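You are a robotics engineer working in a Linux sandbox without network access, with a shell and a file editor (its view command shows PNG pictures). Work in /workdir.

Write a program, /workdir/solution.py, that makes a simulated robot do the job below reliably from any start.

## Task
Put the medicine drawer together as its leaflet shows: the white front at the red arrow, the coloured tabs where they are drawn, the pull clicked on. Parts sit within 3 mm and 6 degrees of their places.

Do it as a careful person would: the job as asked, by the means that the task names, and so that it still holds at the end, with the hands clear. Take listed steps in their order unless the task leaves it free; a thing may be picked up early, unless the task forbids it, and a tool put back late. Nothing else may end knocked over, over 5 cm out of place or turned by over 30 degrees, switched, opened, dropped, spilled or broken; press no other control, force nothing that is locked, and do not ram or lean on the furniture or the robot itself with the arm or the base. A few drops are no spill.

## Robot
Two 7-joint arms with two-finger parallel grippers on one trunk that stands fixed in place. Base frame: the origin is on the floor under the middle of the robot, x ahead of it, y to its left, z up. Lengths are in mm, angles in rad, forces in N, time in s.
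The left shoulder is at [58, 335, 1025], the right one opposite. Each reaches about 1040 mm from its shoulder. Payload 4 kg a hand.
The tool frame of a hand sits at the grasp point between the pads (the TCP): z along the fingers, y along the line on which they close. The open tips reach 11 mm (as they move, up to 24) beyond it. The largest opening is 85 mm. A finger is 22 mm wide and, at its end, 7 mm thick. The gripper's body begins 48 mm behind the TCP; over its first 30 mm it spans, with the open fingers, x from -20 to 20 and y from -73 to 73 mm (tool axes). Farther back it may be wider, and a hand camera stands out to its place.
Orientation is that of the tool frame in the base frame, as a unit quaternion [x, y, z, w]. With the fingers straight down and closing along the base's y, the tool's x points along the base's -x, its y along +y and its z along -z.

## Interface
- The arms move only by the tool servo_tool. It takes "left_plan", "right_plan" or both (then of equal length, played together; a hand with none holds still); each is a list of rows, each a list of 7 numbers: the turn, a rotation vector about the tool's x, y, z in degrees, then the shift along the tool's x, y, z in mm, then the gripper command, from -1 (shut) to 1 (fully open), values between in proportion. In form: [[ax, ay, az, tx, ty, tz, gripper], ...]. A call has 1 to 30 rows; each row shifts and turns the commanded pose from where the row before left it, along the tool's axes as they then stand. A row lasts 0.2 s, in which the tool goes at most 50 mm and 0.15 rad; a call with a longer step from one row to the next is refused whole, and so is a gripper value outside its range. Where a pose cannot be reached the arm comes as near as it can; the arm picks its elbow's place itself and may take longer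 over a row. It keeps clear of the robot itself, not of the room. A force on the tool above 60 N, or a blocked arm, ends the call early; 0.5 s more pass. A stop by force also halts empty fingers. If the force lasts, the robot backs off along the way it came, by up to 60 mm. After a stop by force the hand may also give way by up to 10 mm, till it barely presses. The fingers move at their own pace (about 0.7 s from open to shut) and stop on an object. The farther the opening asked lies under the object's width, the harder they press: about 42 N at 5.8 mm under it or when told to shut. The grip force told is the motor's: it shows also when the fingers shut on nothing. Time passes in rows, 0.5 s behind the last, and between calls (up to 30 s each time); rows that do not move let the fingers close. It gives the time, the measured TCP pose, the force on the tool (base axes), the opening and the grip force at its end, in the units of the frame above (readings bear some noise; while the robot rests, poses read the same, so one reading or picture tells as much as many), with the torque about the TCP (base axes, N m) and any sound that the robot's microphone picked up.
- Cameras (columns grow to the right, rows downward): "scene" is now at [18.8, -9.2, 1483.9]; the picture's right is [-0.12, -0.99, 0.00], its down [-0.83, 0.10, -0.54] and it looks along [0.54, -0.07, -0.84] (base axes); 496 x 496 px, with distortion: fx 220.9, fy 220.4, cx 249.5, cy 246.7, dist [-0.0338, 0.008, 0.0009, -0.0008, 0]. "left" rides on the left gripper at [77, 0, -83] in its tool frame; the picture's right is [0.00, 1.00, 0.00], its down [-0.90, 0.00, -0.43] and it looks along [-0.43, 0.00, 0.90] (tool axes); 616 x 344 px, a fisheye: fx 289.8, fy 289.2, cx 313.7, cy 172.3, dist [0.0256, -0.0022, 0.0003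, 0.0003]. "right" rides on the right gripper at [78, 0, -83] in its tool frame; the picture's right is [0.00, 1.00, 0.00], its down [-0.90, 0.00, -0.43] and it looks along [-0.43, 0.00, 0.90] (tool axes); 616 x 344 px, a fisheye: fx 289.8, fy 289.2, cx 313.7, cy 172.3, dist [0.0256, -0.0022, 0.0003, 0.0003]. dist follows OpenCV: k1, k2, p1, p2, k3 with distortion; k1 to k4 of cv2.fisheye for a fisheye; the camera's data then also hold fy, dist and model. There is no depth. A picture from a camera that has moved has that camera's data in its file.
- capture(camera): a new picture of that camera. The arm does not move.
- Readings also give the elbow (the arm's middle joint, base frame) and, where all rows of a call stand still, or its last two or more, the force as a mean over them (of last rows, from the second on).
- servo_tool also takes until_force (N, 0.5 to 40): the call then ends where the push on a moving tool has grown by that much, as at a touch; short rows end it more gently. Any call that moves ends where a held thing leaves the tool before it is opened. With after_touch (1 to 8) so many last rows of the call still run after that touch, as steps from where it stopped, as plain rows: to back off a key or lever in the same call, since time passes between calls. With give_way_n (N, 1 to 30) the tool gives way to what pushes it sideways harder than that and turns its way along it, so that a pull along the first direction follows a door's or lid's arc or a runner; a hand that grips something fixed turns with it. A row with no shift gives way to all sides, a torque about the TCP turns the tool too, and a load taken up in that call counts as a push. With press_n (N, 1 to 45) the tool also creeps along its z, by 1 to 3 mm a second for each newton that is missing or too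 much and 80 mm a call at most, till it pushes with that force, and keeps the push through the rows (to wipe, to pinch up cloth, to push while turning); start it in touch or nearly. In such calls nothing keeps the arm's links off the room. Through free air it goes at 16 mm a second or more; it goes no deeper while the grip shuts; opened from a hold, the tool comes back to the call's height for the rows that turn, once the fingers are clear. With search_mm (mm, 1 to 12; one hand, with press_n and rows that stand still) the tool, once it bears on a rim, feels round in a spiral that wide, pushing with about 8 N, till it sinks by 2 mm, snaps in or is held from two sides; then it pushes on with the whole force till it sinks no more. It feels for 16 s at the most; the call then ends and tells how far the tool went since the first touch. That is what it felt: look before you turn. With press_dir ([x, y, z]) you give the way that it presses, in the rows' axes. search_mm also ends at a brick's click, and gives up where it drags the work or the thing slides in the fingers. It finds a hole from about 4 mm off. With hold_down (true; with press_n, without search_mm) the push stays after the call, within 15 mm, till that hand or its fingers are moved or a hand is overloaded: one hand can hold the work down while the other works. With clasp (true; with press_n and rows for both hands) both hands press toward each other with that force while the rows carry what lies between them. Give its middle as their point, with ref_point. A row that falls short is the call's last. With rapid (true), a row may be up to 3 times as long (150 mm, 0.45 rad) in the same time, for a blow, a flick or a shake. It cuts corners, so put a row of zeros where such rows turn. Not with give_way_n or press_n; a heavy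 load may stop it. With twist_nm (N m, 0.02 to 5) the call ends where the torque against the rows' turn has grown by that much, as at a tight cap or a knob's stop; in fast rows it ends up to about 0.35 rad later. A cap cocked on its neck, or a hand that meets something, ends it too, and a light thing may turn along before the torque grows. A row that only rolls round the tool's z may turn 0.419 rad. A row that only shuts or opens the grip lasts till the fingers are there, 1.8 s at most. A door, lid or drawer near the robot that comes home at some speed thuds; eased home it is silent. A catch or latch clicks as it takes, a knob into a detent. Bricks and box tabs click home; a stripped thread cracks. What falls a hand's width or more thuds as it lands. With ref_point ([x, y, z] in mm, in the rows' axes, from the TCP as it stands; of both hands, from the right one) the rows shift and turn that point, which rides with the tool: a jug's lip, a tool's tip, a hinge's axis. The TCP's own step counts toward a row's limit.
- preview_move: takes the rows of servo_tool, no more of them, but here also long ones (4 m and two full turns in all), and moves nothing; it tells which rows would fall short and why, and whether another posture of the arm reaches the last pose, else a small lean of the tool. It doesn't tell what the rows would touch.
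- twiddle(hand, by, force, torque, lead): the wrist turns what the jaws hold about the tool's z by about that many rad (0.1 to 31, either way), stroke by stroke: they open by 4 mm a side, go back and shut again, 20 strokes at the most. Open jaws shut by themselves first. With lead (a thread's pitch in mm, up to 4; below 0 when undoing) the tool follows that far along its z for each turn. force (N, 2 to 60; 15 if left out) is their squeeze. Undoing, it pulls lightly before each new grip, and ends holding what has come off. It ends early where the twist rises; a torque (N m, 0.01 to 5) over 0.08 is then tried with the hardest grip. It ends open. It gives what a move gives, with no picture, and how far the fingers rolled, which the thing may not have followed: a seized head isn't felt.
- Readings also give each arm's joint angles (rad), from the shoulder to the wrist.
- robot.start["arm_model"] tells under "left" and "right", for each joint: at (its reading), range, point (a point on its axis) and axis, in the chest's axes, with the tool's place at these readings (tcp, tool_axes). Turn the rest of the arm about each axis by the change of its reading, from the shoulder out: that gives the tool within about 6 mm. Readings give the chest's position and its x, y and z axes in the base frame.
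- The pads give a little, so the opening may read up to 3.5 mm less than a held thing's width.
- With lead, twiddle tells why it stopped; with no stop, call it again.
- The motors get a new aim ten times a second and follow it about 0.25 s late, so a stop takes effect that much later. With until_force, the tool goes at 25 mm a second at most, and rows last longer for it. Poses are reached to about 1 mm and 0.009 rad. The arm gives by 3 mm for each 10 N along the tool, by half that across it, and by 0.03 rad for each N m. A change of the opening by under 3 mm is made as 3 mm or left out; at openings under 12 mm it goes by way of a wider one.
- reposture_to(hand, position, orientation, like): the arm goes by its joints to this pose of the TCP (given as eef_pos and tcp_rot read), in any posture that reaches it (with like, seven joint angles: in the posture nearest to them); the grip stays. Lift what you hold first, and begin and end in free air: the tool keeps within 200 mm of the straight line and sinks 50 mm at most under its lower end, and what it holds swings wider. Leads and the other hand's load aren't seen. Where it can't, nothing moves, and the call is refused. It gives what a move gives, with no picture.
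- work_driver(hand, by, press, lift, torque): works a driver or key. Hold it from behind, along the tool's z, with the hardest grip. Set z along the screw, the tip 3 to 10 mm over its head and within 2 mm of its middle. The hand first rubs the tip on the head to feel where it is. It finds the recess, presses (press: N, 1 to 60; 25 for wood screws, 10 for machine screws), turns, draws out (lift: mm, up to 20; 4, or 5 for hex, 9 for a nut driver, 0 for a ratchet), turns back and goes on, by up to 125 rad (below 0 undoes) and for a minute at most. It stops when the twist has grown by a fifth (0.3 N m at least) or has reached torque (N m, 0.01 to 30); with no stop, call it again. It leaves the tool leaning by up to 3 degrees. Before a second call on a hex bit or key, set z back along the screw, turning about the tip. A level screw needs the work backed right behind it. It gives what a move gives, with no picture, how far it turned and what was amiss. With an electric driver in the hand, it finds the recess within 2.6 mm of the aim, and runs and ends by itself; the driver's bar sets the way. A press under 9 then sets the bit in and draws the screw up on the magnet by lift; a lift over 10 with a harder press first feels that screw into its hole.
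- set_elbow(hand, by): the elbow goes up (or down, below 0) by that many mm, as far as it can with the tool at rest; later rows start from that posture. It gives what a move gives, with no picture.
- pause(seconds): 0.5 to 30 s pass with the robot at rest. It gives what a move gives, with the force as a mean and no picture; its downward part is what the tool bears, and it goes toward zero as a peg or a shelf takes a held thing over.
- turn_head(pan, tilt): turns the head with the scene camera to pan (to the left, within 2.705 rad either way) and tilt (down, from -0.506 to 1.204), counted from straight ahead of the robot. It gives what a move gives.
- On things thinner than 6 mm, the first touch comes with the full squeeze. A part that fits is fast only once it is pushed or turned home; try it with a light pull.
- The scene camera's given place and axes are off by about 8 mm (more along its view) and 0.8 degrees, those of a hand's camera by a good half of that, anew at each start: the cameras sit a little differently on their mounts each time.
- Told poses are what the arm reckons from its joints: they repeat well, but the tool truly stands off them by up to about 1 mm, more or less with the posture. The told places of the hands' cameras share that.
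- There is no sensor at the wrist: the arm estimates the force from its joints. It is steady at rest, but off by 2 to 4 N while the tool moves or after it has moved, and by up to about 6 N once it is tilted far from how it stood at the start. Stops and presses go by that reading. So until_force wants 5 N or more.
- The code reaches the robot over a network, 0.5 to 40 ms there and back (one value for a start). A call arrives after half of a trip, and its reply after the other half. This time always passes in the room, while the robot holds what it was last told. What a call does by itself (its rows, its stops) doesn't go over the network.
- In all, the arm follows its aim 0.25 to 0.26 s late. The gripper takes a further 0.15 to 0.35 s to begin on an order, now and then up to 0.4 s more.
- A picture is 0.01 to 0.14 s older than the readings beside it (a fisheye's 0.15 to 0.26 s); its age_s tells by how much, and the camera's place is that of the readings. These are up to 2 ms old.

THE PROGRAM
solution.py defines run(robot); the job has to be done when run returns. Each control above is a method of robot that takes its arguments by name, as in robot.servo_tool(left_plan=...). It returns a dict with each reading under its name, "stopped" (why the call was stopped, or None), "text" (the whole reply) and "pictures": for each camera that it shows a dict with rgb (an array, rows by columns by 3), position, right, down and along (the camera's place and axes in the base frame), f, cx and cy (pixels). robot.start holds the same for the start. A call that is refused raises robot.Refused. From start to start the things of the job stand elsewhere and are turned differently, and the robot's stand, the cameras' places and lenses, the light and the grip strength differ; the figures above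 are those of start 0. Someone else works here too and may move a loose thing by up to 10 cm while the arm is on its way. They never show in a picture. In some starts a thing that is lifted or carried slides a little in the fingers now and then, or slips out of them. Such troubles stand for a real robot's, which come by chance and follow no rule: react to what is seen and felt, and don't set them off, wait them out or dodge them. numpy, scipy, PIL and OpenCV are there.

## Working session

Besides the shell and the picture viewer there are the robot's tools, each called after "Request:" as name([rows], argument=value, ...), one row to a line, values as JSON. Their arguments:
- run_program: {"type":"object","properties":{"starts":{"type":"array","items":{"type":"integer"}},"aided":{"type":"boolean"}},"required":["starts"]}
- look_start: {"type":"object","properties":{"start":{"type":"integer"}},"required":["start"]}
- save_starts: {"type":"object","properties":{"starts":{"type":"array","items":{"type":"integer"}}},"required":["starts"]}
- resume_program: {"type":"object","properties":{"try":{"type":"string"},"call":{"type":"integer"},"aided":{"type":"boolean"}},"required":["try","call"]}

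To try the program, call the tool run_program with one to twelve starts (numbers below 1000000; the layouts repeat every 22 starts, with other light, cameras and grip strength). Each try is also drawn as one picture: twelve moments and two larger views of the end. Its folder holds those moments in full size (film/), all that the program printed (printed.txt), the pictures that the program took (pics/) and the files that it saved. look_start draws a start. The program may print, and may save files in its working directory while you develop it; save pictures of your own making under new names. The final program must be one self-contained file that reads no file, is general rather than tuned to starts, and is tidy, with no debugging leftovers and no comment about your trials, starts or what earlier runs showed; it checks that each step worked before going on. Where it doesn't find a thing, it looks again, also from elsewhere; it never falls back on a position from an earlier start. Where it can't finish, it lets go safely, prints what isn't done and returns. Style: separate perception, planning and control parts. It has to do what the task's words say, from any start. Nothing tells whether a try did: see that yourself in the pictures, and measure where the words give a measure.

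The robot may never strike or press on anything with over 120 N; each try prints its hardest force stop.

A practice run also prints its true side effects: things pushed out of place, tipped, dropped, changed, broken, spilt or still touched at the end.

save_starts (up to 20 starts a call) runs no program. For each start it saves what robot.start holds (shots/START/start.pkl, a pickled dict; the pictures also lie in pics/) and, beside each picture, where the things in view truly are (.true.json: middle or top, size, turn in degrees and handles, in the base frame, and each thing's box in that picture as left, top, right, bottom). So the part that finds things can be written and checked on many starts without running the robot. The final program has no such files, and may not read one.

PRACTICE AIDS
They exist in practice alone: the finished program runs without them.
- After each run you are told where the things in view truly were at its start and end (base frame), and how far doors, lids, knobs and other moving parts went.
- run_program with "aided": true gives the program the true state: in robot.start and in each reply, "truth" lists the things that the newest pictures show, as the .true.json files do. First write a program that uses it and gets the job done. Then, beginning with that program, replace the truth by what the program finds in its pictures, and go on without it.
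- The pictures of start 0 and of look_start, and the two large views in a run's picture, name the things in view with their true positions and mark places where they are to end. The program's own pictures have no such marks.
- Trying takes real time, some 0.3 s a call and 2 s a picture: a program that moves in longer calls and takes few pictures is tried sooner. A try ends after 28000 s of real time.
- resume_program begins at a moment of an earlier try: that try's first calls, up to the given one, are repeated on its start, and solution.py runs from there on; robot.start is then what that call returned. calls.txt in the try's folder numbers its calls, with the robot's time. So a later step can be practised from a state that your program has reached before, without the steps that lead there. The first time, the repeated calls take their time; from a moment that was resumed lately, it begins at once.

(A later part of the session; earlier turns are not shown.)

Request:
run_program(starts=[0,1,3,5,6,10,15,17])

```text
start 0: the program ran to its end; ended at 852 s after 503 calls; force stops 0; side effects: none; picture: runs/024_start0/film.png
truly, at the start (base frame, mm): drawer front middle [560.0, 225.0, 786.0], turned -90.0 degrees; drawer back middle [620.0, 225.0, 776.0], turned 90.0 degrees; long divider middle [680.0, -115.0, 774.0], turned 0.0 degrees; short divider middle [680.0, 225.0, 774.0], turned -90.0 degrees; red index tab middle [680.0, -180.0, 775.0], turned -90.0 degrees; short divider middle [800.0, 225.0, 774.0], turned -90.0 degrees; yellow index tab middle [740.0, -180.0, 775.0], turned -90.0 degrees; short divider middle [740.0, 225.0, 774.0], turned -90.0 degrees; blue index tab middle [800.0, -180.0, 775.0], turned -90.0 degrees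; name plate middle [670.0, -248.0, 769.0], turned -90.0 degrees; teal pull middle [580.0, -205.0, 779.0], turned -90.0 degrees; plaster pack middle [565.0, 420.0, 748.0], turned -87.0 degrees; gauze pack middle [640.0, 415.0, 748.0], turned -94.0 degrees; ointment pack middle [715.0, 420.0, 748.0], turned -88.0 degrees
truly, at the end (base frame, mm): drawer front middle [592.0, 18.0, 791.0], turned -90.0 degrees; drawer back middle [792.0, 19.0, 781.0], turned 90.0 degrees; long divider middle [692.0, 19.0, 779.0], turned 0.0 degrees; short divider middle [742.0, 19.0, 779.0], turned -90.0 degrees; red index tab middle [642.0, 54.0, 804.0], turned -89.0 degrees; short divider middle [642.0, 18.0, 779.0], turned -90.0 degrees; yellow index tab middle [692.0, -17.0, 804.0], turned -89.0 degrees; short divider middle [692.0, 18.0, 779.0], turned -90.0 degrees; blue index tab middle [742.0, 55.0, 804.0], turned -90.0 degrees; name plate middle [583.0, 18.0, 809.0], turned -90.0 degrees; teal pull middle [582.0, 18.0, 806.0], turned -90.0 degrees; plaster pack middle [565.0, 420.0, 748.0], turned -87.0 degrees; folded green t-shirt middle [661.0, -425.0, 771.0], turned -89.0 degrees; gauze pack middle [640.0, 415.0, 748.0], turned -94.0 degrees; folded green t-shirt middle [660.0, -434.0, 750.0], turned -91.0 degrees; ointment pack middle [715.0, 420.0, 748.0], turned -88.0 degrees
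Try 1 for the second short divider: own drop.
Try 1 for the blue tab: own drop.
Try 2 for the blue tab: the blue tab is not to be found.
Try 3 for the blue tab: the blue tab does not go in.
Try 4 for the blue tab: the part slipped out of the fingers.
Try 1 for the name plate: own drop.
The drawer is put together.

start 1: the program ran to its end; ended at 1426 s after 667 calls; force stops 0; side effects: none; picture: runs/024_start1/film.png
truly, at the start (base frame, mm): drawer front middle [560.0, 225.0, 786.0], turned -90.0 degrees; drawer back middle [620.0, 225.0, 776.0], turned 90.0 degrees; long divider middle [680.0, -115.0, 774.0], turned 0.0 degrees; short divider middle [680.0, 225.0, 774.0], turned -90.0 degrees; red index tab middle [680.0, -180.0, 775.0], turned -90.0 degrees; short divider middle [800.0, 225.0, 774.0], turned -90.0 degrees; yellow index tab middle [740.0, -180.0, 775.0], turned -90.0 degrees; short divider middle [740.0, 225.0, 774.0], turned -90.0 degrees; blue index tab middle [800.0, -180.0, 775.0], turned -90.0 degrees; name plate middle [670.0, -248.0, 769.0], turned -90.0 degrees; teal pull middle [580.0, -205.0, 779.0], turned -90.0 degrees; medicine drawer carcass middle [690.0, 20.0, 778.0], turned -90.0 degrees; drawer parts board middle [680.0, 20.0, 760.0], turned -90.0 degrees; plaster pack middle [565.0, 420.0, 748.0], turned -87.0 degrees; gauze pack middle [640.0, 415.0, 748.0], turned -94.0 degrees; ointment pack middle [715.0, 420.0, 748.0], turned -88.0 degrees
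truly, at the end (base frame, mm): drawer front middle [579.0, 7.0, 791.0], turned -88.0 degrees; drawer back middle [779.0, 15.0, 781.0], turned 92.0 degrees; long divider middle [679.0, 11.0, 779.0], turned 2.0 degrees; short divider middle [729.0, 13.0, 779.0], turned -88.0 degrees; red index tab middle [628.0, 45.0, 804.0], turned -87.0 degrees; short divider middle [629.0, 9.0, 779.0], turned 92.0 degrees; yellow index tab middle [680.0, -24.0, 804.0], turned -87.0 degrees; short divider middle [679.0, 12.0, 779.0], turned -88.0 degrees; blue index tab middle [728.0, 49.0, 804.0], turned -88.0 degrees; name plate middle [570.0, 7.0, 809.0], turned 92.0 degrees; teal pull middle [568.0, 7.0, 806.0], turned -88.0 degrees; plaster pack middle [566.0, 424.0, 748.0], turned -88.0 degrees; folded green t-shirt middle [661.0, -425.0, 771.0], turned -89.0 degrees; gauze pack middle [640.0, 415.0, 748.0], turned -94.0 degrees; folded green t-shirt middle [660.0, -434.0, 750.0], turned -91.0 degrees; ointment pack middle [715.0, 420.0, 748.0], turned -88.0 degrees
Try 1 for the long divider: own drop.
Try 1 for the first short divider: own drop.
Try 2 for the first short divider: there is no way to hold the first short divider.
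Try 1 for the second short divider: own drop.
Try 2 for the second short divider: the fingers did not get hold of the second short divider.
Try 3 for the second short divider: the fingers did not get hold of the second short divider.
Try 1 for the third short divider: own drop.
Try 2 for the third short divider: there is no way to hold the third short divider.
Try 3 for the first short divider: there is no way to hold the first short divider.
Try 3 for the third short divider: there is no way to hold the third short divider.
Try 4 for the first short divider: there is no way to hold the first short divider.
Try 4 for the third short divider: the fingers did not get hold of the third short divider.
Try 5 for the first short divider: the first short divider is not to be found.
Try 1 for the blue tab: own drop.
Try 1 for the pull: own drop.
Try 2 for the pull: the pull could not be brought into a good hold.
Try 1 for the name plate: the name plate is no longer where it was.
Try 2 for the name plate: own drop.
Try 3 for the name plate: the part slipped out of the fingers.
The drawer is put together.

start 3: the program ran to its end; ended at 803 s after 427 calls; force stops 0; side effects: none; picture: runs/024_start3/film.png
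truly, at the start (base frame, mm): drawer front middle [560.0, 225.0, 786.0], turned -90.0 degrees; drawer back middle [620.0, 225.0, 776.0], turned 90.0 degrees; long divider middle [680.0, -115.0, 774.0], turned 0.0 degrees; short divider middle [680.0, 225.0, 774.0], turned -90.0 degrees; red index tab middle [680.0, -180.0, 775.0], turned -90.0 degrees; short divider middle [800.0, 225.0, 774.0], turned -90.0 degrees; yellow index tab middle [740.0, -180.0, 775.0], turned -90.0 degrees; short divider middle [740.0, 225.0, 774.0], turned -90.0 degrees; blue index tab middle [800.0, -180.0, 775.0], turned -90.0 degrees; name plate middle [670.0, -248.0, 769.0], turned -90.0 degrees; teal pull middle [580.0, -205.0, 779.0], turned -90.0 degrees; folded green t-shirt middle [661.0, -425.0, 771.0], turned -89.0 degrees; medicine drawer carcass middle [690.0, 20.0, 778.0], turned -90.0 degrees; drawer parts board middle [680.0, 20.0, 760.0], turned -90.0 degrees; folded green t-shirt middle [660.0, -434.0, 750.0], turned -91.0 degrees
truly, at the end (base frame, mm): drawer front middle [590.0, 21.0, 791.0], turned -90.0 degrees; drawer back middle [790.0, 20.0, 781.0], turned 90.0 degrees; long divider middle [690.0, 21.0, 779.0], turned 0.0 degrees; short divider middle [741.0, 20.0, 779.0], turned 90.0 degrees; red index tab middle [640.0, 57.0, 804.0], turned -90.0 degrees; short divider middle [640.0, 21.0, 779.0], turned 90.0 degrees; yellow index tab middle [705.0, -21.0, 771.0], turned 142.0 degrees; short divider middle [690.0, 21.0, 779.0], turned -90.0 degrees; blue index tab middle [741.0, 58.0, 804.0], turned -90.0 degrees; name plate middle [670.0, -248.0, 769.0], turned -90.0 degrees; teal pull middle [579.0, -205.0, 778.0], turned -90.0 degrees; plaster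 pack middle [565.0, 420.0, 748.0], turned -87.0 degrees; folded green t-shirt middle [661.0, -425.0, 771.0], turned -89.0 degrees; gauze pack middle [640.0, 415.0, 748.0], turned -94.0 degrees; folded green t-shirt middle [660.0, -434.0, 750.0], turned -91.0 degrees; ointment pack middle [715.0, 420.0, 748.0], turned -88.0 degrees
Try 1 for the long divider: own drop.
Try 1 for the first short divider: own drop.
Try 1 for the third short divider: own drop.
Try 2 for the third short divider: the third short divider does not go in.
Try 1 for the yellow tab: own drop.
Try 2 for the yellow tab: there is no way to hold the yellow tab.
Try 3 for the yellow tab: there is no way to hold the yellow tab.
Try 4 for the yellow tab: there is no way to hold the yellow tab.
Try 5 for the yellow tab: there is no way to hold the yellow tab.
Try 6 for the yellow tab: there is no way to hold the yellow tab.
Not finished: there is no way to hold the yellow tab. Not in place: yellow tab, pull, name plate.

start 5: the program ran to its end; ended at 530 s after 286 calls; force stops 0; side effects: none; picture: runs/024_start5/film.png
truly, at the start (base frame, mm): drawer front middle [560.0, 275.0, 786.0], turned -90.0 degrees; drawer back middle [620.0, 275.0, 776.0], turned 90.0 degrees; long divider middle [680.0, -65.0, 774.0], turned 0.0 degrees; short divider middle [680.0, 275.0, 774.0], turned -90.0 degrees; red index tab middle [680.0, -130.0, 775.0], turned -90.0 degrees; short divider middle [800.0, 275.0, 774.0], turned -90.0 degrees; yellow index tab middle [740.0, -130.0, 775.0], turned -90.0 degrees; short divider middle [740.0, 275.0, 774.0], turned -90.0 degrees; blue index tab middle [800.0, -130.0, 775.0], turned -90.0 degrees; name plate middle [670.0, -198.0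, 769.0], turned -90.0 degrees; teal pull middle [561.0, -173.0, 771.0], turned -67.0 degrees; folded green t-shirt middle [661.0, -375.0, 771.0], turned -89.0 degrees; folded green t-shirt middle [660.0, -384.0, 750.0], turned -91.0 degrees; medicine drawer carcass middle [690.0, 70.0, 778.0], turned -90.0 degrees; drawer parts board middle [680.0, 70.0, 760.0], turned -90.0 degrees
truly, at the end (base frame, mm): drawer front middle [591.0, 68.0, 791.0], turned -90.0 degrees; drawer back middle [791.0, 70.0, 781.0], turned 90.0 degrees; long divider middle [691.0, 69.0, 779.0], turned 0.0 degrees; short divider middle [740.0, 69.0, 779.0], turned -90.0 degrees; red index tab middle [641.0, 105.0, 804.0], turned -89.0 degrees; short divider middle [641.0, 68.0, 779.0], turned -90.0 degrees; yellow index tab middle [691.0, 33.0, 804.0], turned -89.0 degrees; short divider middle [691.0, 70.0, 779.0], turned 90.0 degrees; blue index tab middle [760.0, 37.0, 771.0], turned 173.0 degrees; name plate middle [670.0, -198.0, 769.0], turned -90.0 degrees; teal pull middle [561.0, -173.0, 771.0], turned -67.0 degrees; plaster pack middle [565.0, 470.0, 748.0], turned -87.0 degrees; folded green t-shirt middle [661.0, -375.0, 771.0], turned -89.0 degrees; gauze pack middle [640.0, 465.0, 748.0], turned -94.0 degrees; folded green t-shirt middle [660.0, -384.0, 750.0], turned -91.0 degrees; ointment pack middle [715.0, 470.0, 748.0], turned -88.0 degrees
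Try 1 for the long divider: own drop.
Try 1 for the second short divider: own drop.
Try 1 for the blue tab: own drop.
Try 2 for the blue tab: there is no way to hold the blue tab.
Try 3 for the blue tab: there is no way to hold the blue tab.
Try 4 for the blue tab: there is no way to hold the blue tab.
Try 5 for the blue tab: there is no way to hold the blue tab.
Try 6 for the blue tab: there is no way to hold the blue tab.
Not finished: there is no way to hold the blue tab. Not in place: blue tab, pull, name plate.

start 6: the program ran to its end; ended at 772 s after 354 calls; force stops 0; side effects: none; picture: runs/024_start6/film.png
truly, at the start (base frame, mm): drawer front middle [560.0, 175.0, 786.0], turned -90.0 degrees; drawer back middle [620.0, 175.0, 776.0], turned 90.0 degrees; long divider middle [680.0, -165.0, 774.0], turned 0.0 degrees; short divider middle [680.0, 175.0, 774.0], turned -90.0 degrees; red index tab middle [680.0, -230.0, 775.0], turned -90.0 degrees; short divider middle [800.0, 175.0, 774.0], turned -90.0 degrees; yellow index tab middle [740.0, -230.0, 775.0], turned -90.0 degrees; short divider middle [740.0, 175.0, 774.0], turned -90.0 degrees; blue index tab middle [800.0, -230.0, 775.0], turned -90.0 degrees; name plate middle [670.0, -298.0, 769.0], turned -90.0 degrees; teal pull middle [576.0, -217.0, 775.0], turned -117.0 degrees; folded green t-shirt middle [661.0, -475.0, 771.0], turned -89.0 degrees; folded green t-shirt middle [660.0, -484.0, 750.0], turned -91.0 degrees; medicine drawer carcass middle [690.0, -30.0, 778.0], turned -90.0 degrees; plaster pack middle [565.0, 370.0, 748.0], turned -87.0 degrees; drawer parts board middle [680.0, -30.0, 760.0], turned -90.0 degrees
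truly, at the end (base frame, mm): drawer front middle [556.0, 41.0, 791.0], turned -108.0 degrees; drawer back middle [746.0, -21.0, 781.0], turned -108.0 degrees; long divider middle [544.0, 232.0, 764.0], turned -175.0 degrees; short divider middle [680.0, 175.0, 774.0], turned -90.0 degrees; red index tab middle [680.0, -230.0, 775.0], turned -90.0 degrees; short divider middle [800.0, 175.0, 774.0], turned -90.0 degrees; yellow index tab middle [740.0, -230.0, 775.0], turned -90.0 degrees; short divider middle [740.0, 175.0, 774.0], turned -90.0 degrees; blue index tab middle [800.0, -230.0, 775.0], turned -90.0 degrees; name plate middle [670.0, -298.0, 769.0], turned -90.0 degrees; teal pull middle [576.0, -217.0, 775.0], turned -117.0 degrees; plaster pack middle [565.0, 370.0, 748.0], turned -87.0 degrees; folded green t-shirt middle [661.0, -475.0, 771.0], turned -89.0 degrees; gauze pack middle [640.0, 365.0, 748.0], turned -94.0 degrees; folded green t-shirt middle [660.0, -484.0, 750.0], turned -91.0 degrees; ointment pack middle [715.0, 370.0, 748.0], turned -88.0 degrees
Try 1 for the back: the part slipped out of the fingers.
Try 2 for the back: own drop.
Try 1 for the long divider: own drop.
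Try 2 for the long divider: there is no free way for the right hand.
Try 3 for the long divider: the part slipped out of the fingers.
Try 4 for the long divider: the long divider does not go in.
Try 5 for the long divider: the long divider is not to be found.
Try 6 for the long divider: there is no way to hold the long divider.
Not finished: there is no way to hold the long divider. Not in place: long divider, first short divider, second short divider, third short divider, red tab, yellow tab, blue tab, pull, name plate.

start 10: the program ran to its end; ended at 910 s after 521 calls; force stops 0; side effects: none; picture: runs/024_start10/film.png
truly, at the start (base frame, mm): drawer front middle [560.0, 225.0, 786.0], turned -90.0 degrees; drawer back middle [620.0, 225.0, 776.0], turned 90.0 degrees; long divider middle [680.0, -115.0, 774.0], turned 0.0 degrees; short divider middle [680.0, 225.0, 774.0], turned -90.0 degrees; red index tab middle [680.0, -180.0, 775.0], turned -90.0 degrees; short divider middle [800.0, 225.0, 774.0], turned -90.0 degrees; yellow index tab middle [740.0, -180.0, 775.0], turned -90.0 degrees; short divider middle [740.0, 225.0, 774.0], turned -90.0 degrees; blue index tab middle [800.0, -180.0, 775.0], turned -90.0 degrees; name plate middle [670.0, -248.0, 769.0], turned -90.0 degrees; teal pull middle [580.0, -205.0, 779.0], turned -90.0 degrees; plaster pack middle [565.0, 420.0, 748.0], turned -87.0 degrees; folded green t-shirt middle [661.0, -425.0, 771.0], turned -89.0 degrees; folded green t-shirt middle [660.0, -434.0, 750.0], turned -91.0 degrees; gauze pack middle [640.0, 415.0, 748.0], turned -94.0 degrees; medicine drawer carcass middle [690.0, 20.0, 778.0], turned -90.0 degrees
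truly, at the end (base frame, mm): drawer front middle [590.0, 19.0, 791.0], turned 90.0 degrees; drawer back middle [790.0, 19.0, 781.0], turned -90.0 degrees; long divider middle [544.0, 132.0, 753.0], turned -170.0 degrees; short divider middle [680.0, 225.0, 774.0], turned -90.0 degrees; red index tab middle [680.0, -180.0, 775.0], turned -90.0 degrees; short divider middle [800.0, 225.0, 774.0], turned -90.0 degrees; yellow index tab middle [740.0, -180.0, 775.0], turned -90.0 degrees; short divider middle [740.0, 225.0, 774.0], turned -90.0 degrees; blue index tab middle [800.0, -180.0, 775.0], turned -90.0 degrees; name plate middle [670.0, -248.0, 769.0], turned -90.0 degrees; teal pull middle [577.0, -205.0, 777.0], turned -90.0 degrees; plaster pack middle [565.0, 420.0, 748.0], turned -87.0 degrees; folded green t-shirt middle [661.0, -425.0, 771.0], turned -89.0 degrees; gauze pack middle [640.0, 415.0, 748.0], turned -94.0 degrees; folded green t-shirt middle [660.0, -434.0, 750.0], turned -91.0 degrees; ointment pack middle [715.0, 420.0, 748.0], turned -88.0 degrees
Try 1 for the back: own drop.
Try 1 for the front: own drop.
Try 1 for the long divider: the long divider does not go in.
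Try 2 for the long divider: the long divider does not go in.
Try 3 for the long divider: the long divider does not go in.
Try 4 for the long divider: the long divider is not to be found.
Try 5 for the long divider: the long divider does not go in.
Try 6 for the long divider: the fingers did not get hold of the long divider.
Not finished: the fingers did not get hold of the long divider. Not in place: long divider, first short divider, second short divider, third short divider, red tab, yellow tab, blue tab, pull, name plate.

start 15: the program ran to its end; ended at 172 s after 61 calls; force stops 0; side effects: none; picture: runs/024_start15/film.png
truly, at the start (base frame, mm): drawer front middle [560.0, 175.0, 786.0], turned -90.0 degrees; drawer back middle [620.0, 175.0, 776.0], turned 90.0 degrees; long divider middle [680.0, -165.0, 774.0], turned 0.0 degrees; short divider middle [680.0, 175.0, 774.0], turned -90.0 degrees; red index tab middle [680.0, -230.0, 775.0], turned -90.0 degrees; short divider middle [800.0, 175.0, 774.0], turned -90.0 degrees; yellow index tab middle [740.0, -230.0, 775.0], turned -90.0 degrees; short divider middle [740.0, 175.0, 774.0], turned -90.0 degrees; blue index tab middle [800.0, -230.0, 775.0], turned -90.0 degrees; name plate middle [670.0, -298.0, 769.0], turned -90.0 degrees; teal pull middle [580.0, -255.0, 779.0], turned -90.0 degrees; plaster pack middle [565.0, 370.0, 748.0], turned -87.0 degrees; folded green t-shirt middle [661.0, -475.0, 771.0], turned -89.0 degrees; gauze pack middle [640.0, 365.0, 748.0], turned -94.0 degrees; folded green t-shirt middle [660.0, -484.0, 750.0], turned -91.0 degrees; medicine drawer carcass middle [690.0, -30.0, 778.0], turned -90.0 degrees
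truly, at the end (base frame, mm): drawer front middle [560.0, 175.0, 786.0], turned -90.0 degrees; drawer back middle [663.0, 124.0, 773.0], turned 91.0 degrees; long divider middle [680.0, -165.0, 774.0], turned 0.0 degrees; short divider middle [682.0, 175.0, 774.0], turned -90.0 degrees; red index tab middle [680.0, -230.0, 775.0], turned -90.0 degrees; short divider middle [800.0, 175.0, 774.0], turned -90.0 degrees; yellow index tab middle [740.0, -230.0, 775.0], turned -90.0 degrees; short divider middle [740.0, 175.0, 774.0], turned -90.0 degrees; blue index tab middle [800.0, -230.0, 775.0], turned -90.0 degrees; name plate middle [670.0, -298.0, 769.0], turned -90.0 degrees; teal pull middle [580.0, -255.0, 779.0], turned -90.0 degrees; plaster pack middle [565.0, 370.0, 748.0], turned -87.0 degrees; folded green t-shirt middle [661.0, -475.0, 771.0], turned -89.0 degrees; gauze pack middle [640.0, 365.0, 748.0], turned -94.0 degrees; folded green t-shirt middle [660.0, -484.0, 750.0], turned -91.0 degrees; ointment pack middle [715.0, 370.0, 748.0], turned -88.0 degrees
Try 1 for the back: own drop.
Try 2 for the back: there is no way to hold the back.
Try 3 for the back: there is no way to hold the back.
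Try 4 for the back: there is no way to hold the back.
Try 5 for the back: there is no way to hold the back.
Try 6 for the back: there is no way to hold the back.
Not finished: there is no way to hold the back. Not in place: back, front, long divider, first short divider, second short divider, third short divider, red tab, yellow tab, blue tab, pull, name plate.

start 17: the program ran to its end; ended at 1008 s after 519 calls; force stops 0; side effects: none; picture: runs/024_start17/film.png
truly, at the start (base frame, mm): drawer front middle [560.0, 125.0, 786.0], turned -90.0 degrees; drawer back middle [620.0, 125.0, 776.0], turned 90.0 degrees; long divider middle [680.0, -215.0, 774.0], turned 0.0 degrees; short divider middle [680.0, 125.0, 774.0], turned -90.0 degrees; red index tab middle [680.0, -280.0, 775.0], turned -90.0 degrees; short divider middle [800.0, 125.0, 774.0], turned -90.0 degrees; yellow index tab middle [740.0, -280.0, 775.0], turned -90.0 degrees; short divider middle [740.0, 125.0, 774.0], turned -90.0 degrees; blue index tab middle [800.0, -280.0, 775.0], turned -90.0 degrees; name plate middle [670.0, -348.0, 769.0], turned -90.0 degrees; teal pull middle [565.0, -284.0, 776.0], turned -121.0 degrees; medicine drawer carcass middle [690.0, -80.0, 778.0], turned -90.0 degrees; drawer parts board middle [680.0, -80.0, 760.0], turned -90.0 degrees; folded green t-shirt middle [661.0, -525.0, 771.0], turned -89.0 degrees; folded green t-shirt middle [660.0, -534.0, 750.0], turned -91.0 degrees; plaster pack middle [565.0, 320.0, 748.0], turned -87.0 degrees
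truly, at the end (base frame, mm): drawer front middle [592.0, -80.0, 791.0], turned -90.0 degrees; drawer back middle [793.0, -80.0, 781.0], turned -90.0 degrees; long divider middle [692.0, -80.0, 779.0], turned 0.0 degrees; short divider middle [743.0, -81.0, 779.0], turned -90.0 degrees; red index tab middle [643.0, -44.0, 804.0], turned -89.0 degrees; short divider middle [643.0, -80.0, 779.0], turned -90.0 degrees; yellow index tab middle [692.0, -116.0, 804.0], turned 90.0 degrees; short divider middle [692.0, -80.0, 779.0], turned -90.0 degrees; blue index tab middle [743.0, -43.0, 804.0], turned -91.0 degrees; name plate middle [583.0, -80.0, 809.0], turned -91.0 degrees; teal pull middle [582.0, -80.0, 806.0], turned -91.0 degrees; plaster pack middle [565.0, 320.0, 748.0], turned -87.0 degrees; folded green t-shirt middle [661.0, -525.0, 771.0], turned -89.0 degrees; gauze pack middle [640.0, 315.0, 748.0], turned -94.0 degrees; folded green t-shirt middle [660.0, -534.0, 750.0], turned -91.0 degrees; ointment pack middle [715.0, 320.0, 748.0], turned -88.0 degrees
Try 1 for the back: own drop.
Try 1 for the front: own drop.
Try 2 for the front: the part slipped out of the fingers.
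Try 1 for the long divider: the part slipped out of the fingers.
Try 1 for the third short divider: own drop.
Try 2 for the third short divider: the part slipped out of the fingers.
Try 3 for the third short divider: the part slipped out of the fingers.
Try 4 for the third short divider: the fingers did not get hold of the third short divider.
Try 1 for the yellow tab: own drop.
The drawer is put together.
```

```bash
cd /workdir && ls && wc -l src/*.py && cat dev/sum.sh dev/lg.sh dev/build.sh dev/drops.py
```

```text
__pycache__
dev
old
pics
runs
shots
solution.py
src
start0
   269 src/10_geometry.py
   140 src/20_kit.py
   305 src/30_perception.py
   121 src/32_search.py
   220 src/35_scene.py
   237 src/40_control.py
   449 src/50_plan.py
   380 src/60_task.py
  2121 total
#!/bin/bash
# sum.sh RUN : one block per try with the troubles, finds and picks after them
for d in /workdir/runs/$1*; do echo "== $(basename $d)"; awk '/TROUBLE|OWN DROP|DROP at|FIND|HANDOVER|REFUSED|NOT THERE|Error|CHECK \[.+\]|follow/{print} /PICK/{if(t)print} /TROUBLE/{t=1} /SEATED.*True/{t=0}' $d/log.txt | grep -v "own drop" | sed 's/\.00//g; s/^ *//; s/\([0-9]\{2,\}\)\.[0-9]*/\1/g' | cut -c1-${W:-135}; done
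#!/bin/bash
# lg.sh RUN [from-pattern] [n]
f=$(ls -d /workdir/runs/$1* | head -1)/log.txt
awk -v pat="${2:-.}" '$0~pat{p=1} p' $f | grep -v -E "shows|force on the tool changed|best of" | sed 's/\.00//g; s/^ *//' | awk '{ if ($2 ~ /^\[v/) printf " %s", $2; else printf "\n%s", $0 }' | cut -c1-${W:-185} | head -n ${3:-60}
#!/bin/bash
cd /workdir; cat src/*.py dev/hooks.py "$@" > solution.py; python3 -m py_compile solution.py

# ---- dev: own drops, to practise the recovery
_travel = Rig.travel
_dropped = set()
def _travel2(self, paths, rest=0):
    for arm, hold in self.holds.items():
        name = hold.part.name
        if name in _dropped or len(paths[arm]) < 5: continue
        _dropped.add(name)
        rnd = np.random.default_rng(int(abs(self.robot.start['left_eef_pos'][0]) * 10) * 31 + list(PARTS).index(name) + globals().get('_SEED', 0))
        if rnd.random() > globals().get('_P', {}).get(name, 0.35): continue
        P = paths[arm][:, :3, 3]; gone = np.r_[0, np.cumsum(length(np.diff(P, axis=0)))]
        k = int(np.clip(np.searchsorted(gone, rnd.uniform(40, 190)), 1, len(P) - 2))
        rows = {a: a.rows(p)[:k + 1] for a, p in paths.items()}
        for r in rows[arm][k - 1:]: r[6] = min(1.0, 2 * (hold.width + 14) / OPEN - 1)
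        n = max(map(len, rows.values())) + 2
        self.call('servo_tool', **{a.name + '_plan': r + [[0.0] * 6 + [(r[-1] if r else a.row())[6]]] * (n - len(r)) for a, r in rows.items()})
        arm.opening = min(OPEN, hold.width + 14)
        note('OWN DROP', name, arm.T[:3, 3])
        raise Trouble('own drop')
    return _travel(self, paths, rest)
Rig.travel = _travel2
```

```bash
cd /workdir && cat src/10_geometry.py src/20_kit.py
```

```text
"""Puts the medicine drawer together in the order of its leaflet.

One hand holds a part over its place while both hand cameras measure how it
stands to its grooves; then it is lowered by feel, let go and looked at again.
A part that has left its stand or the fingers is searched for, taken as it lies
and, where that grasp won't do, handed to the other hand.
Lengths are in mm, angles in degrees, poses are 4 x 4 matrices in the base frame.
"""
import contextlib
import functools
import itertools
from dataclasses import dataclass

import cv2
import numpy as np
from scipy.spatial import cKDTree
from scipy.spatial.transform import Rotation


class Trouble(Exception):
    """A step did not work."""


# ----------------------------------------------------------------------------
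# Geometry; most of it also takes arrays of poses
# ----------------------------------------------------------------------------
X, Y, Z = np.eye(3)
inverse = np.linalg.inv


def length(v):
    return np.linalg.norm(v, axis=-1)


def unit(v):
    return v / (length(v)[..., None] + 1e-12)


def dot(a, b):
    return (a * b).sum(-1)


def angle_between(a, b):
    return np.degrees(np.arctan2(length(np.cross(a, b)), dot(a, b)))


def turn(vector):
    """Rotation matrix of a rotation vector."""
    return Rotation.from_rotvec(np.radians(vector)).as_matrix()


def pose(position=(0, 0, 0), R=np.eye(3)):
    position = np.asarray(position, float)
    T = np.zeros(np.broadcast_shapes(position.shape[:-1], R.shape[:-2]) + (4, 4))
    T[..., :3, :3], T[..., :3, 3], T[..., 3, 3] = R, position, 1
    return T


def carry(T, points):
    points = np.asarray(points, float)
    shift = T[..., None, :3, 3] if T.ndim > 2 and points.ndim > 1 else T[..., :3, 3]
    return points @ np.swapaxes(T[..., :3, :3], -1, -2) + shift


def motion(step):
    """Pose of a step: a shift (its first three numbers) and a turn."""
    return pose(step[..., :3], turn(step[..., 3:]))


def difference(A, B):
    """The step, in the axes of A, that takes pose A to pose B."""
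    D = inverse(A) @ B
    angles = np.degrees(Rotation.from_matrix(D[..., :3, :3]).as_rotvec())
    return np.concatenate([D[..., :3, 3], angles], axis=-1)


def near(A, B, distance, angle):
    step = difference(A, B)
    return (length(step[..., :3]) < distance) & (length(step[..., 3:]) < angle)


def shifted(T, shift):
    return pose(shift) @ T


def backed(T, distance):
    """A hand's pose drawn back along its fingers."""
    return T @ pose(-distance * Z)


def turned_about(T, point, vector):
    return pose(point, turn(vector)) @ pose(-point) @ T


def grid(ranges):
    """All steps with the given (reach, spacing) on some of the six axes."""
    axes = [np.arange(-r[0], r[0] + 1e-6, r[1]) if r else [0.0] for r in map(ranges.get, range(6))]
    return np.stack(np.meshgrid(*axes), axis=-1).reshape(-1, 6)


def box(x0, x1, y0, y1, z0, z1):
    return np.sort([[x0, y0, z0], [x1, y1, z1]], axis=0).astype(float)


def both_sides(x0, x1, y0, y1, z0, z1):
    return [box(x0, x1, y0, y1, z0, z1), box(x0, x1, -y0, -y1, z0, z1)]


def box_corners(boxes):
    return boxes[:, np.array(list(np.ndindex(2, 2, 2))), np.arange(3)]


def cast(boxes, eye, rays):
    """How far each ray goes from the eye till it enters one of the boxes."""
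    enter, leave = 0.0, np.inf
    rays = np.where(np.abs(rays) < 1e-9, 1e-9, rays)
    for axis in range(3):
        a = (boxes[:, 0, axis] - eye[axis]) / rays[:, axis, None]
        b = (boxes[:, 1, axis] - eye[axis]) / rays[:, axis, None]
        enter = np.maximum(enter, np.minimum(a, b))
        leave = np.minimum(leave, np.maximum(a, b))
    return np.where(enter < leave - 1e-3, enter, np.inf).min(axis=1)


def in_sight(eye, points, things):
    """Which points are not hidden from the eye by one of the things (boxes, pose)."""
    rays, distance = unit(points - eye), length(points - eye)
    seen = np.ones(len(points), bool)
    for boxes, T in things:
        seen[seen] = cast(boxes, carry(inverse(T), eye), rays[seen] @ T[:3, :3]) > distance[seen] - 0.3
    return seen


def gaps(boxes, poses, others, T):
    """How far boxes at each of some poses stay from other boxes at T; below 0 they overlap."""
    relative = (inverse(T) @ poses).reshape(-1, 4, 4).astype(np.float32)
    middles, other_middles = (b.mean(1).T.astype(np.float32) for b in (boxes, others))
    halves, other_halves = ((b[:, 1] - b[:, 0]).T.astype(np.float32) / 2 for b in (boxes, others))
    found = [np.zeros(0)]
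    for first in range(0, len(relative), 200):
        R, shift = relative[first:first + 200, :3, :3], relative[first:first + 200, :3, 3:]
        own = np.swapaxes(R, 1, 2)
        fixed = np.broadcast_to(np.eye(3, dtype=np.float32), own.shape)
        crossed = np.cross(own[:, :, None], fixed[:, None]).reshape(-1, 9, 3)
        axes = unit(np.concatenate([own, fixed, crossed + 1e-5], axis=1))      # that may part two boxes
        apart = np.abs((axes @ R @ middles + axes @ shift)[..., None] - (axes @ other_middles)[:, :, None])
        apart -= (np.abs(axes @ R) @ halves)[..., None]
        apart -= (np.abs(axes) @ other_halves)[:, :, None]
        found.append(apart.max(1).min((1, 2)))
    return np.concatenate(found)


def directions(count):
    """Directions spread evenly over the sphere."""
    z, angle = 1 - (2 * np.arange(count) + 1) / count, np.arange(count) * np.pi * (3 - np.sqrt(5))
    return np.c_[np.sqrt(1 - z * z)[:, None] * np.c_[np.cos(angle), np.sin(angle)], z]


SIGHTS = directions(1500)


class Shape:
    """A union of boxes, with points sampled along its edges."""

    def __init__(self, boxes, pitch=2.5, flips=()):
        self.boxes = np.array(boxes)
        self.low, self.high = self.boxes[:, 0].min(0), self.boxes[:, 1].max(0)
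        self.middle, self.size = (self.low + self.high) / 2, self.high - self.low
        self.outline = np.array([[self.low, self.high]])
        self.symmetries = [self.flip(180 * axis) for axis in (np.zeros(3), *flips)]
        edges = np.vstack([self._edge(corners, axis, sides, pitch) for corners in self.boxes
                           for axis in range(3) for sides in np.ndindex(2, 2)])
        self.points, self.directions = edges[:, :3], edges[:, 3:]

    def flip(self, vector):
        """A turn of the shape about its middle."""
        return turned_about(np.eye(4), self.middle, vector)

    def lookalikes(self):
        """The turns that leave the shape's outline much as it is, but not the shape."""
        turns = [self.flip(v) for v in np.degrees(Rotation.create_group("O").as_rotvec())]
        kept = []
        for T in sorted(turns, key=lambda T: -np.trace(T)):
            same = any(near(K @ S, T, 1, 1) for K in kept for S in self.symmetries)
            if not same and np.abs(np.abs(T[:3, :3]) @ self.size - self.size).max() < 5:
                kept.append(T)
        return kept

    def contains(self, points):
        points = points[:, None]
        return ((points > self.boxes[:, 0]) & (points < self.boxes[:, 1])).all(2).any(1)

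    def _edge(self, corners, axis, sides, pitch):
        """Samples on one edge of a box, leaving out where it is only a seam."""
        a, b = (axis + 1) % 3, (axis + 2) % 3
        span = corners[1, axis] - corners[0, axis]
        count = int(np.clip(round(span / pitch), 1, 70))
        points = np.zeros((count, 3))
        points[:, axis] = corners[0, axis] + (np.arange(count) + 0.5) * span / count
        points[:, a], points[:, b] = corners[sides[0], a], corners[sides[1], b]
        aside = 0.05 * np.eye(3)
        filled = sum(self.contains(points + i * aside[a] + j * aside[b]).astype(int)
                     for i in (-1, 1) for j in (-1, 1))
        points = points[filled % 2 == 1]
        return np.c_[points, np.tile(np.eye(3)[axis], (len(points), 1))]

    def skin(self):
        """Patches of the surface: their middles, and their areas as seen from each of the SIGHTS."""
        patches, pitch = [], np.sqrt(np.sort(self.size)[1:].prod() / 50)
        for (low, high), axis, side in itertools.product(self.boxes, range(3), (0, 1)):
            counts = np.where(np.arange(3) == axis, 1, np.ceil((high - low) / pitch)).astype(int)
            cell = (high - low) / counts
            for index in np.ndindex(*counts):
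                point, normal = low + (np.array(index) + 0.5) * cell, np.eye(3)[axis] * (2 * side - 1)
                point += normal * (cell[axis] / 2 + 0.01)
                if not self.contains(point[None])[0]:
                    area = np.maximum(SIGHTS @ normal, 0) * cell.prod() / cell[axis]
                    patches.append((point, area * np.isinf(cast(self.boxes, point, SIGHTS))))
        points, areas = map(np.array, zip(*patches))
        return points, areas.T


class Body:
    """A shape and where it is believed to be; it moves along with its base."""

    def __init__(self, name, shape, local, base=None, colour=None):
        self.name, self.shape, self.colour = name, shape, colour
        self.put(local, base)

    def put(self, local, base=None):
        self.local, self.base = local.copy(), base

    def put_at(self, T, base):
        self.put(inverse(base.T) @ T, base)

    @property
    def T(self):
        return self.base.T @ self.local if self.base else self.local

    @property
    def chain(self):
        """The body itself and all that it rests on."""
        return [self] + (self.base.chain if self.base else [])

    @property
    def thing(self):
        return self.shape.boxes, self.T

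    @property
    def middle(self):
        return carry(self.T, self.shape.middle)

    @property
    def corners(self):
        return carry(self.T, box_corners(self.shape.boxes).reshape(-1, 3))


def clearance(boxes, poses, bodies, far=25.0):
    """How far boxes at each of some poses stay from the bodies, up to far."""
    poses = np.reshape(poses, (-1, 4, 4))
    least = np.full(len(poses), far)
    for body in bodies:
        close = np.flatnonzero(least > 0)
        close = close[gaps(boxes, poses[close], body.shape.outline, body.T) < least[close]]
        least[close] = np.minimum(least[close], gaps(boxes, poses[close], body.shape.boxes, body.T))
    return least


# ----------------------------------------------------------------------------
# The kit: shapes of its pieces and what the leaflet shows
# ----------------------------------------------------------------------------
# The kit's frame lies on the board under the carcass's middle, x toward the
# drawer's back. A part's frame lies in the middle of its lower edge, x along
# its thickness, y along its length, z up.
FLOOR, RIM = 5.0, 55.0
PLAY = 0.4
GROOVES = ((-100, 4), (-50, 2), (0, 2), (50, 2), (100, 4))     # place, half thickness


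def spans(start, end, gaps):
    """What is left of a stretch when grooves (place, half thickness) are cut from it."""
    cuts = [c + s * (half + PLAY) for c, half in gaps for s in (-1, 1)]
    return np.reshape([start, *cuts, end], (-1, 2))


def carcass_boxes():
    boxes = [box(-112, 112, -79, 79, 0, FLOOR)]
    for s in (-1, 1):
        boxes.append(box(-112, 112, s * 74, s * 79, FLOOR, RIM))
        boxes += [box(a, b, s * 70, s * 74, FLOOR, RIM) for a, b in spans(-112, 112, GROOVES)]
    return boxes


def wall_boxes(inward, height):
    """The front or back, with the groove on its inner face."""
    return ([box(-4 * inward, inward, -73.6, 73.6, 0, height)]
            + both_sides(inward, 4 * inward, 2.4, 73.6, 0, height))


def rails(x, y, half_thickness, half_length):
    inner = half_thickness + 0.5
    return [box(x + s * inner, x + s * (inner + 7), y - half_length, y + half_length, 0, 11)
            for s in (-1, 1)]


def stand_boxes():
    """The stands on the board, in which the parts wait."""
    boxes = [box(-103.8, -96.2, -257, -193, 0, 30)]
    for x, half in ((-130, 4), (-70, 4), (-10, 2), (50, 2), (110, 2)):
        boxes += rails(x, 205, half, 55)
    boxes += [box(-80, 60, -135 + s * 2.5, -135 + s * 9.5, 0, 11) for s in (-1, 1)]
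    boxes += [box(x - 1.8, x + 1.8, -217, -183, 0, 22) for x in (-10, 50, 110)]
    return boxes + rails(-20, -268, 1, 20)


CARCASS = Shape(carcass_boxes())
BOARD = Shape([box(-170, 150, -310, 310, -11, 0)], pitch=4)
STANDS = Shape(stand_boxes(), pitch=4)
BACK = Shape(wall_boxes(-1, 50), flips=[X])
FRONT = Shape(wall_boxes(1, 52) + both_sides(-4, 4, 25, 73.6, 52, 70))
SHORT = Shape([box(-2, 2, -73.6, 73.6, 23, 46)] + both_sides(-2, 2, 2.4, 73.6, 0, 23), flips=[Z])
LONG = Shape([box(-2, 2, -98.6, 98.6, 0, 23)]
             + [box(-2, 2, a, b, 23, 46) for a, b in spans(-98.6, 98.6, GROOVES[1:4])], flips=[Z])
TAB = Shape([box(-5.4, 5.4, -15, 15, 14, 32), box(-5.4, -2.4, -15, 15, 0, 14),
             box(2.4, 5.4, -15, 15, 0, 14)], pitch=1.5, flips=[Z])
PULL = Shape([box(-7.3, -4.4, -31, 31, 0, 38.5), box(4.4, 7.3, -31, 31, 21.5, 38.5),
              box(-4.4, 4.4, -24.6, 24.6, 21.5, 38.5), box(-27.4, -7.3, -31, 31, 0, 4.2),
              box(-13.3, -10.2, -21.5, 21.5, 4.2, 8.2)]
             + both_sides(-10.2, -7.3, 25.6, 31, 4.2, 25)
             + both_sides(-13.3, -10.2, 21.5, 31, 4.2, 25), pitch=1.5)
PLATE = Shape([box(-1, 1, -25, 25, 0, 36)], pitch=1.5, flips=[Z])
LETTERING = grid({0: (1.1, 2.2), 1: (15, 1), 2: (1.5, 1)})[:, :3] + 22.5 * Z    # on both faces of the plate

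TABLE = Shape([box(-400, 600, -900, 900, -60, -11)])
APRONS = [Shape([box(-195, 175, -y, y, -60, -11)]) for y in (345, 480)]     # where things that fall may lie
# Room that is left to other things on the table: low ones beside the board, tall ones behind it.
BESIDE = Shape([box(-200, 200, 350, 900, -11, 20), box(-200, 200, -900, -340, -11, 40),
                box(175, 600, -900, 900, -11, 90), box(195, 600, -900, 900, -11, 280)])

LEAFLET_AXES = turn(17 * Y) @ np.c_[-Y, Z, -X]                  # it leans back behind the board: right, up, out
LENGTHWISE = turn(90 * Z)
PARTS = {                                                       # shape, colour, pose in its stand
    "back": (BACK, "wood", pose((-70, 205, 0))),
    "front": (FRONT, "white", pose((-130, 205, 0))),
    "long divider": (LONG, "grey", pose((-10, -135, 0), LENGTHWISE)),
    "first short divider": (SHORT, "grey", pose((-10, 205, 0))),
    "second short divider": (SHORT, "grey", pose((50, 205, 0))),
    "third short divider": (SHORT, "grey", pose((110, 205, 0))),
    "red tab": (TAB, "red", pose((-10, -200, 8))),
    "yellow tab": (TAB, "yellow", pose((50, -200, 8))),
    "blue tab": (TAB, "blue", pose((110, -200, 8))),
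    "pull": (PULL, "teal", pose((-100, -225, 9))),
    "name plate": (PLATE, "cream", pose((-20, -268, 0))),
}


def kit_shape():
    """Board, carcass and the parts that stand fast in their stands, as one shape."""
    boxes = [*BOARD.boxes, *STANDS.boxes, *CARCASS.boxes]
    for shape, _, home in PARTS.values():
        if shape is not PULL:
            boxes += list(np.sort(carry(home, shape.boxes), axis=1))
    return Shape(boxes, pitch=5)


@dataclass
class Place:
    """Where a part is to end, and how it gets there from above."""
    base: Body
    local: np.ndarray
    depth: float                # from the mouth of its grooves down to its seat
    aside: float = 0.0          # how far along its x it has to come down to the mouth
    clicks: bool = False

    def at(self, height=0.0, aside=0.0):
        return self.base.T @ self.local @ pose((aside, 0, height))

    def miss(self, part):
        """The step from the seat to a part's pose, whichever way round the part may sit."""
        steps = difference(self.at(), part.T @ np.array(part.shape.symmetries))
        return steps[length(steps[:, 3:]).argmin()]

    def has(self, part):
        """Whether a part is in its grooves, at any height."""
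        step = self.miss(part)
        return length(step[:2]) < 2.4 and -3 < step[2] < self.depth - 4 and length(step[3:]) < 5


def leaflet(carcass, parts, drawn):
    """The leaflet's steps in their order, each as {part: place}; its plan has the tabs {colour: (x, y)}."""
    back, front, long, first, second, third, *tabs, pull, plate = parts.values()
    dividers = {50: first, 0: second, -50: third}

    def groove(x, R=np.eye(3)):
        return Place(carcass, pose((x, 0, FLOOR), R), RIM - FLOOR)

    def astride(x, y):
        return Place(dividers[x], pose((0, y, 32)), 14)

    return [{back: groove(100)},
            {front: groove(-100)},
            {long: groove(0, LENGTHWISE)},
            {divider: groove(x) for x, divider in dividers.items()},
            {tab: astride(*drawn[tab.colour]) for tab in tabs},
            {pull: Place(front, pose((0, 0, 30.6)), 18, clicks=True)},
            {plate: Place(pull, pose((-8.75, 0, 4.2)), 21, aside=-4)}]
```

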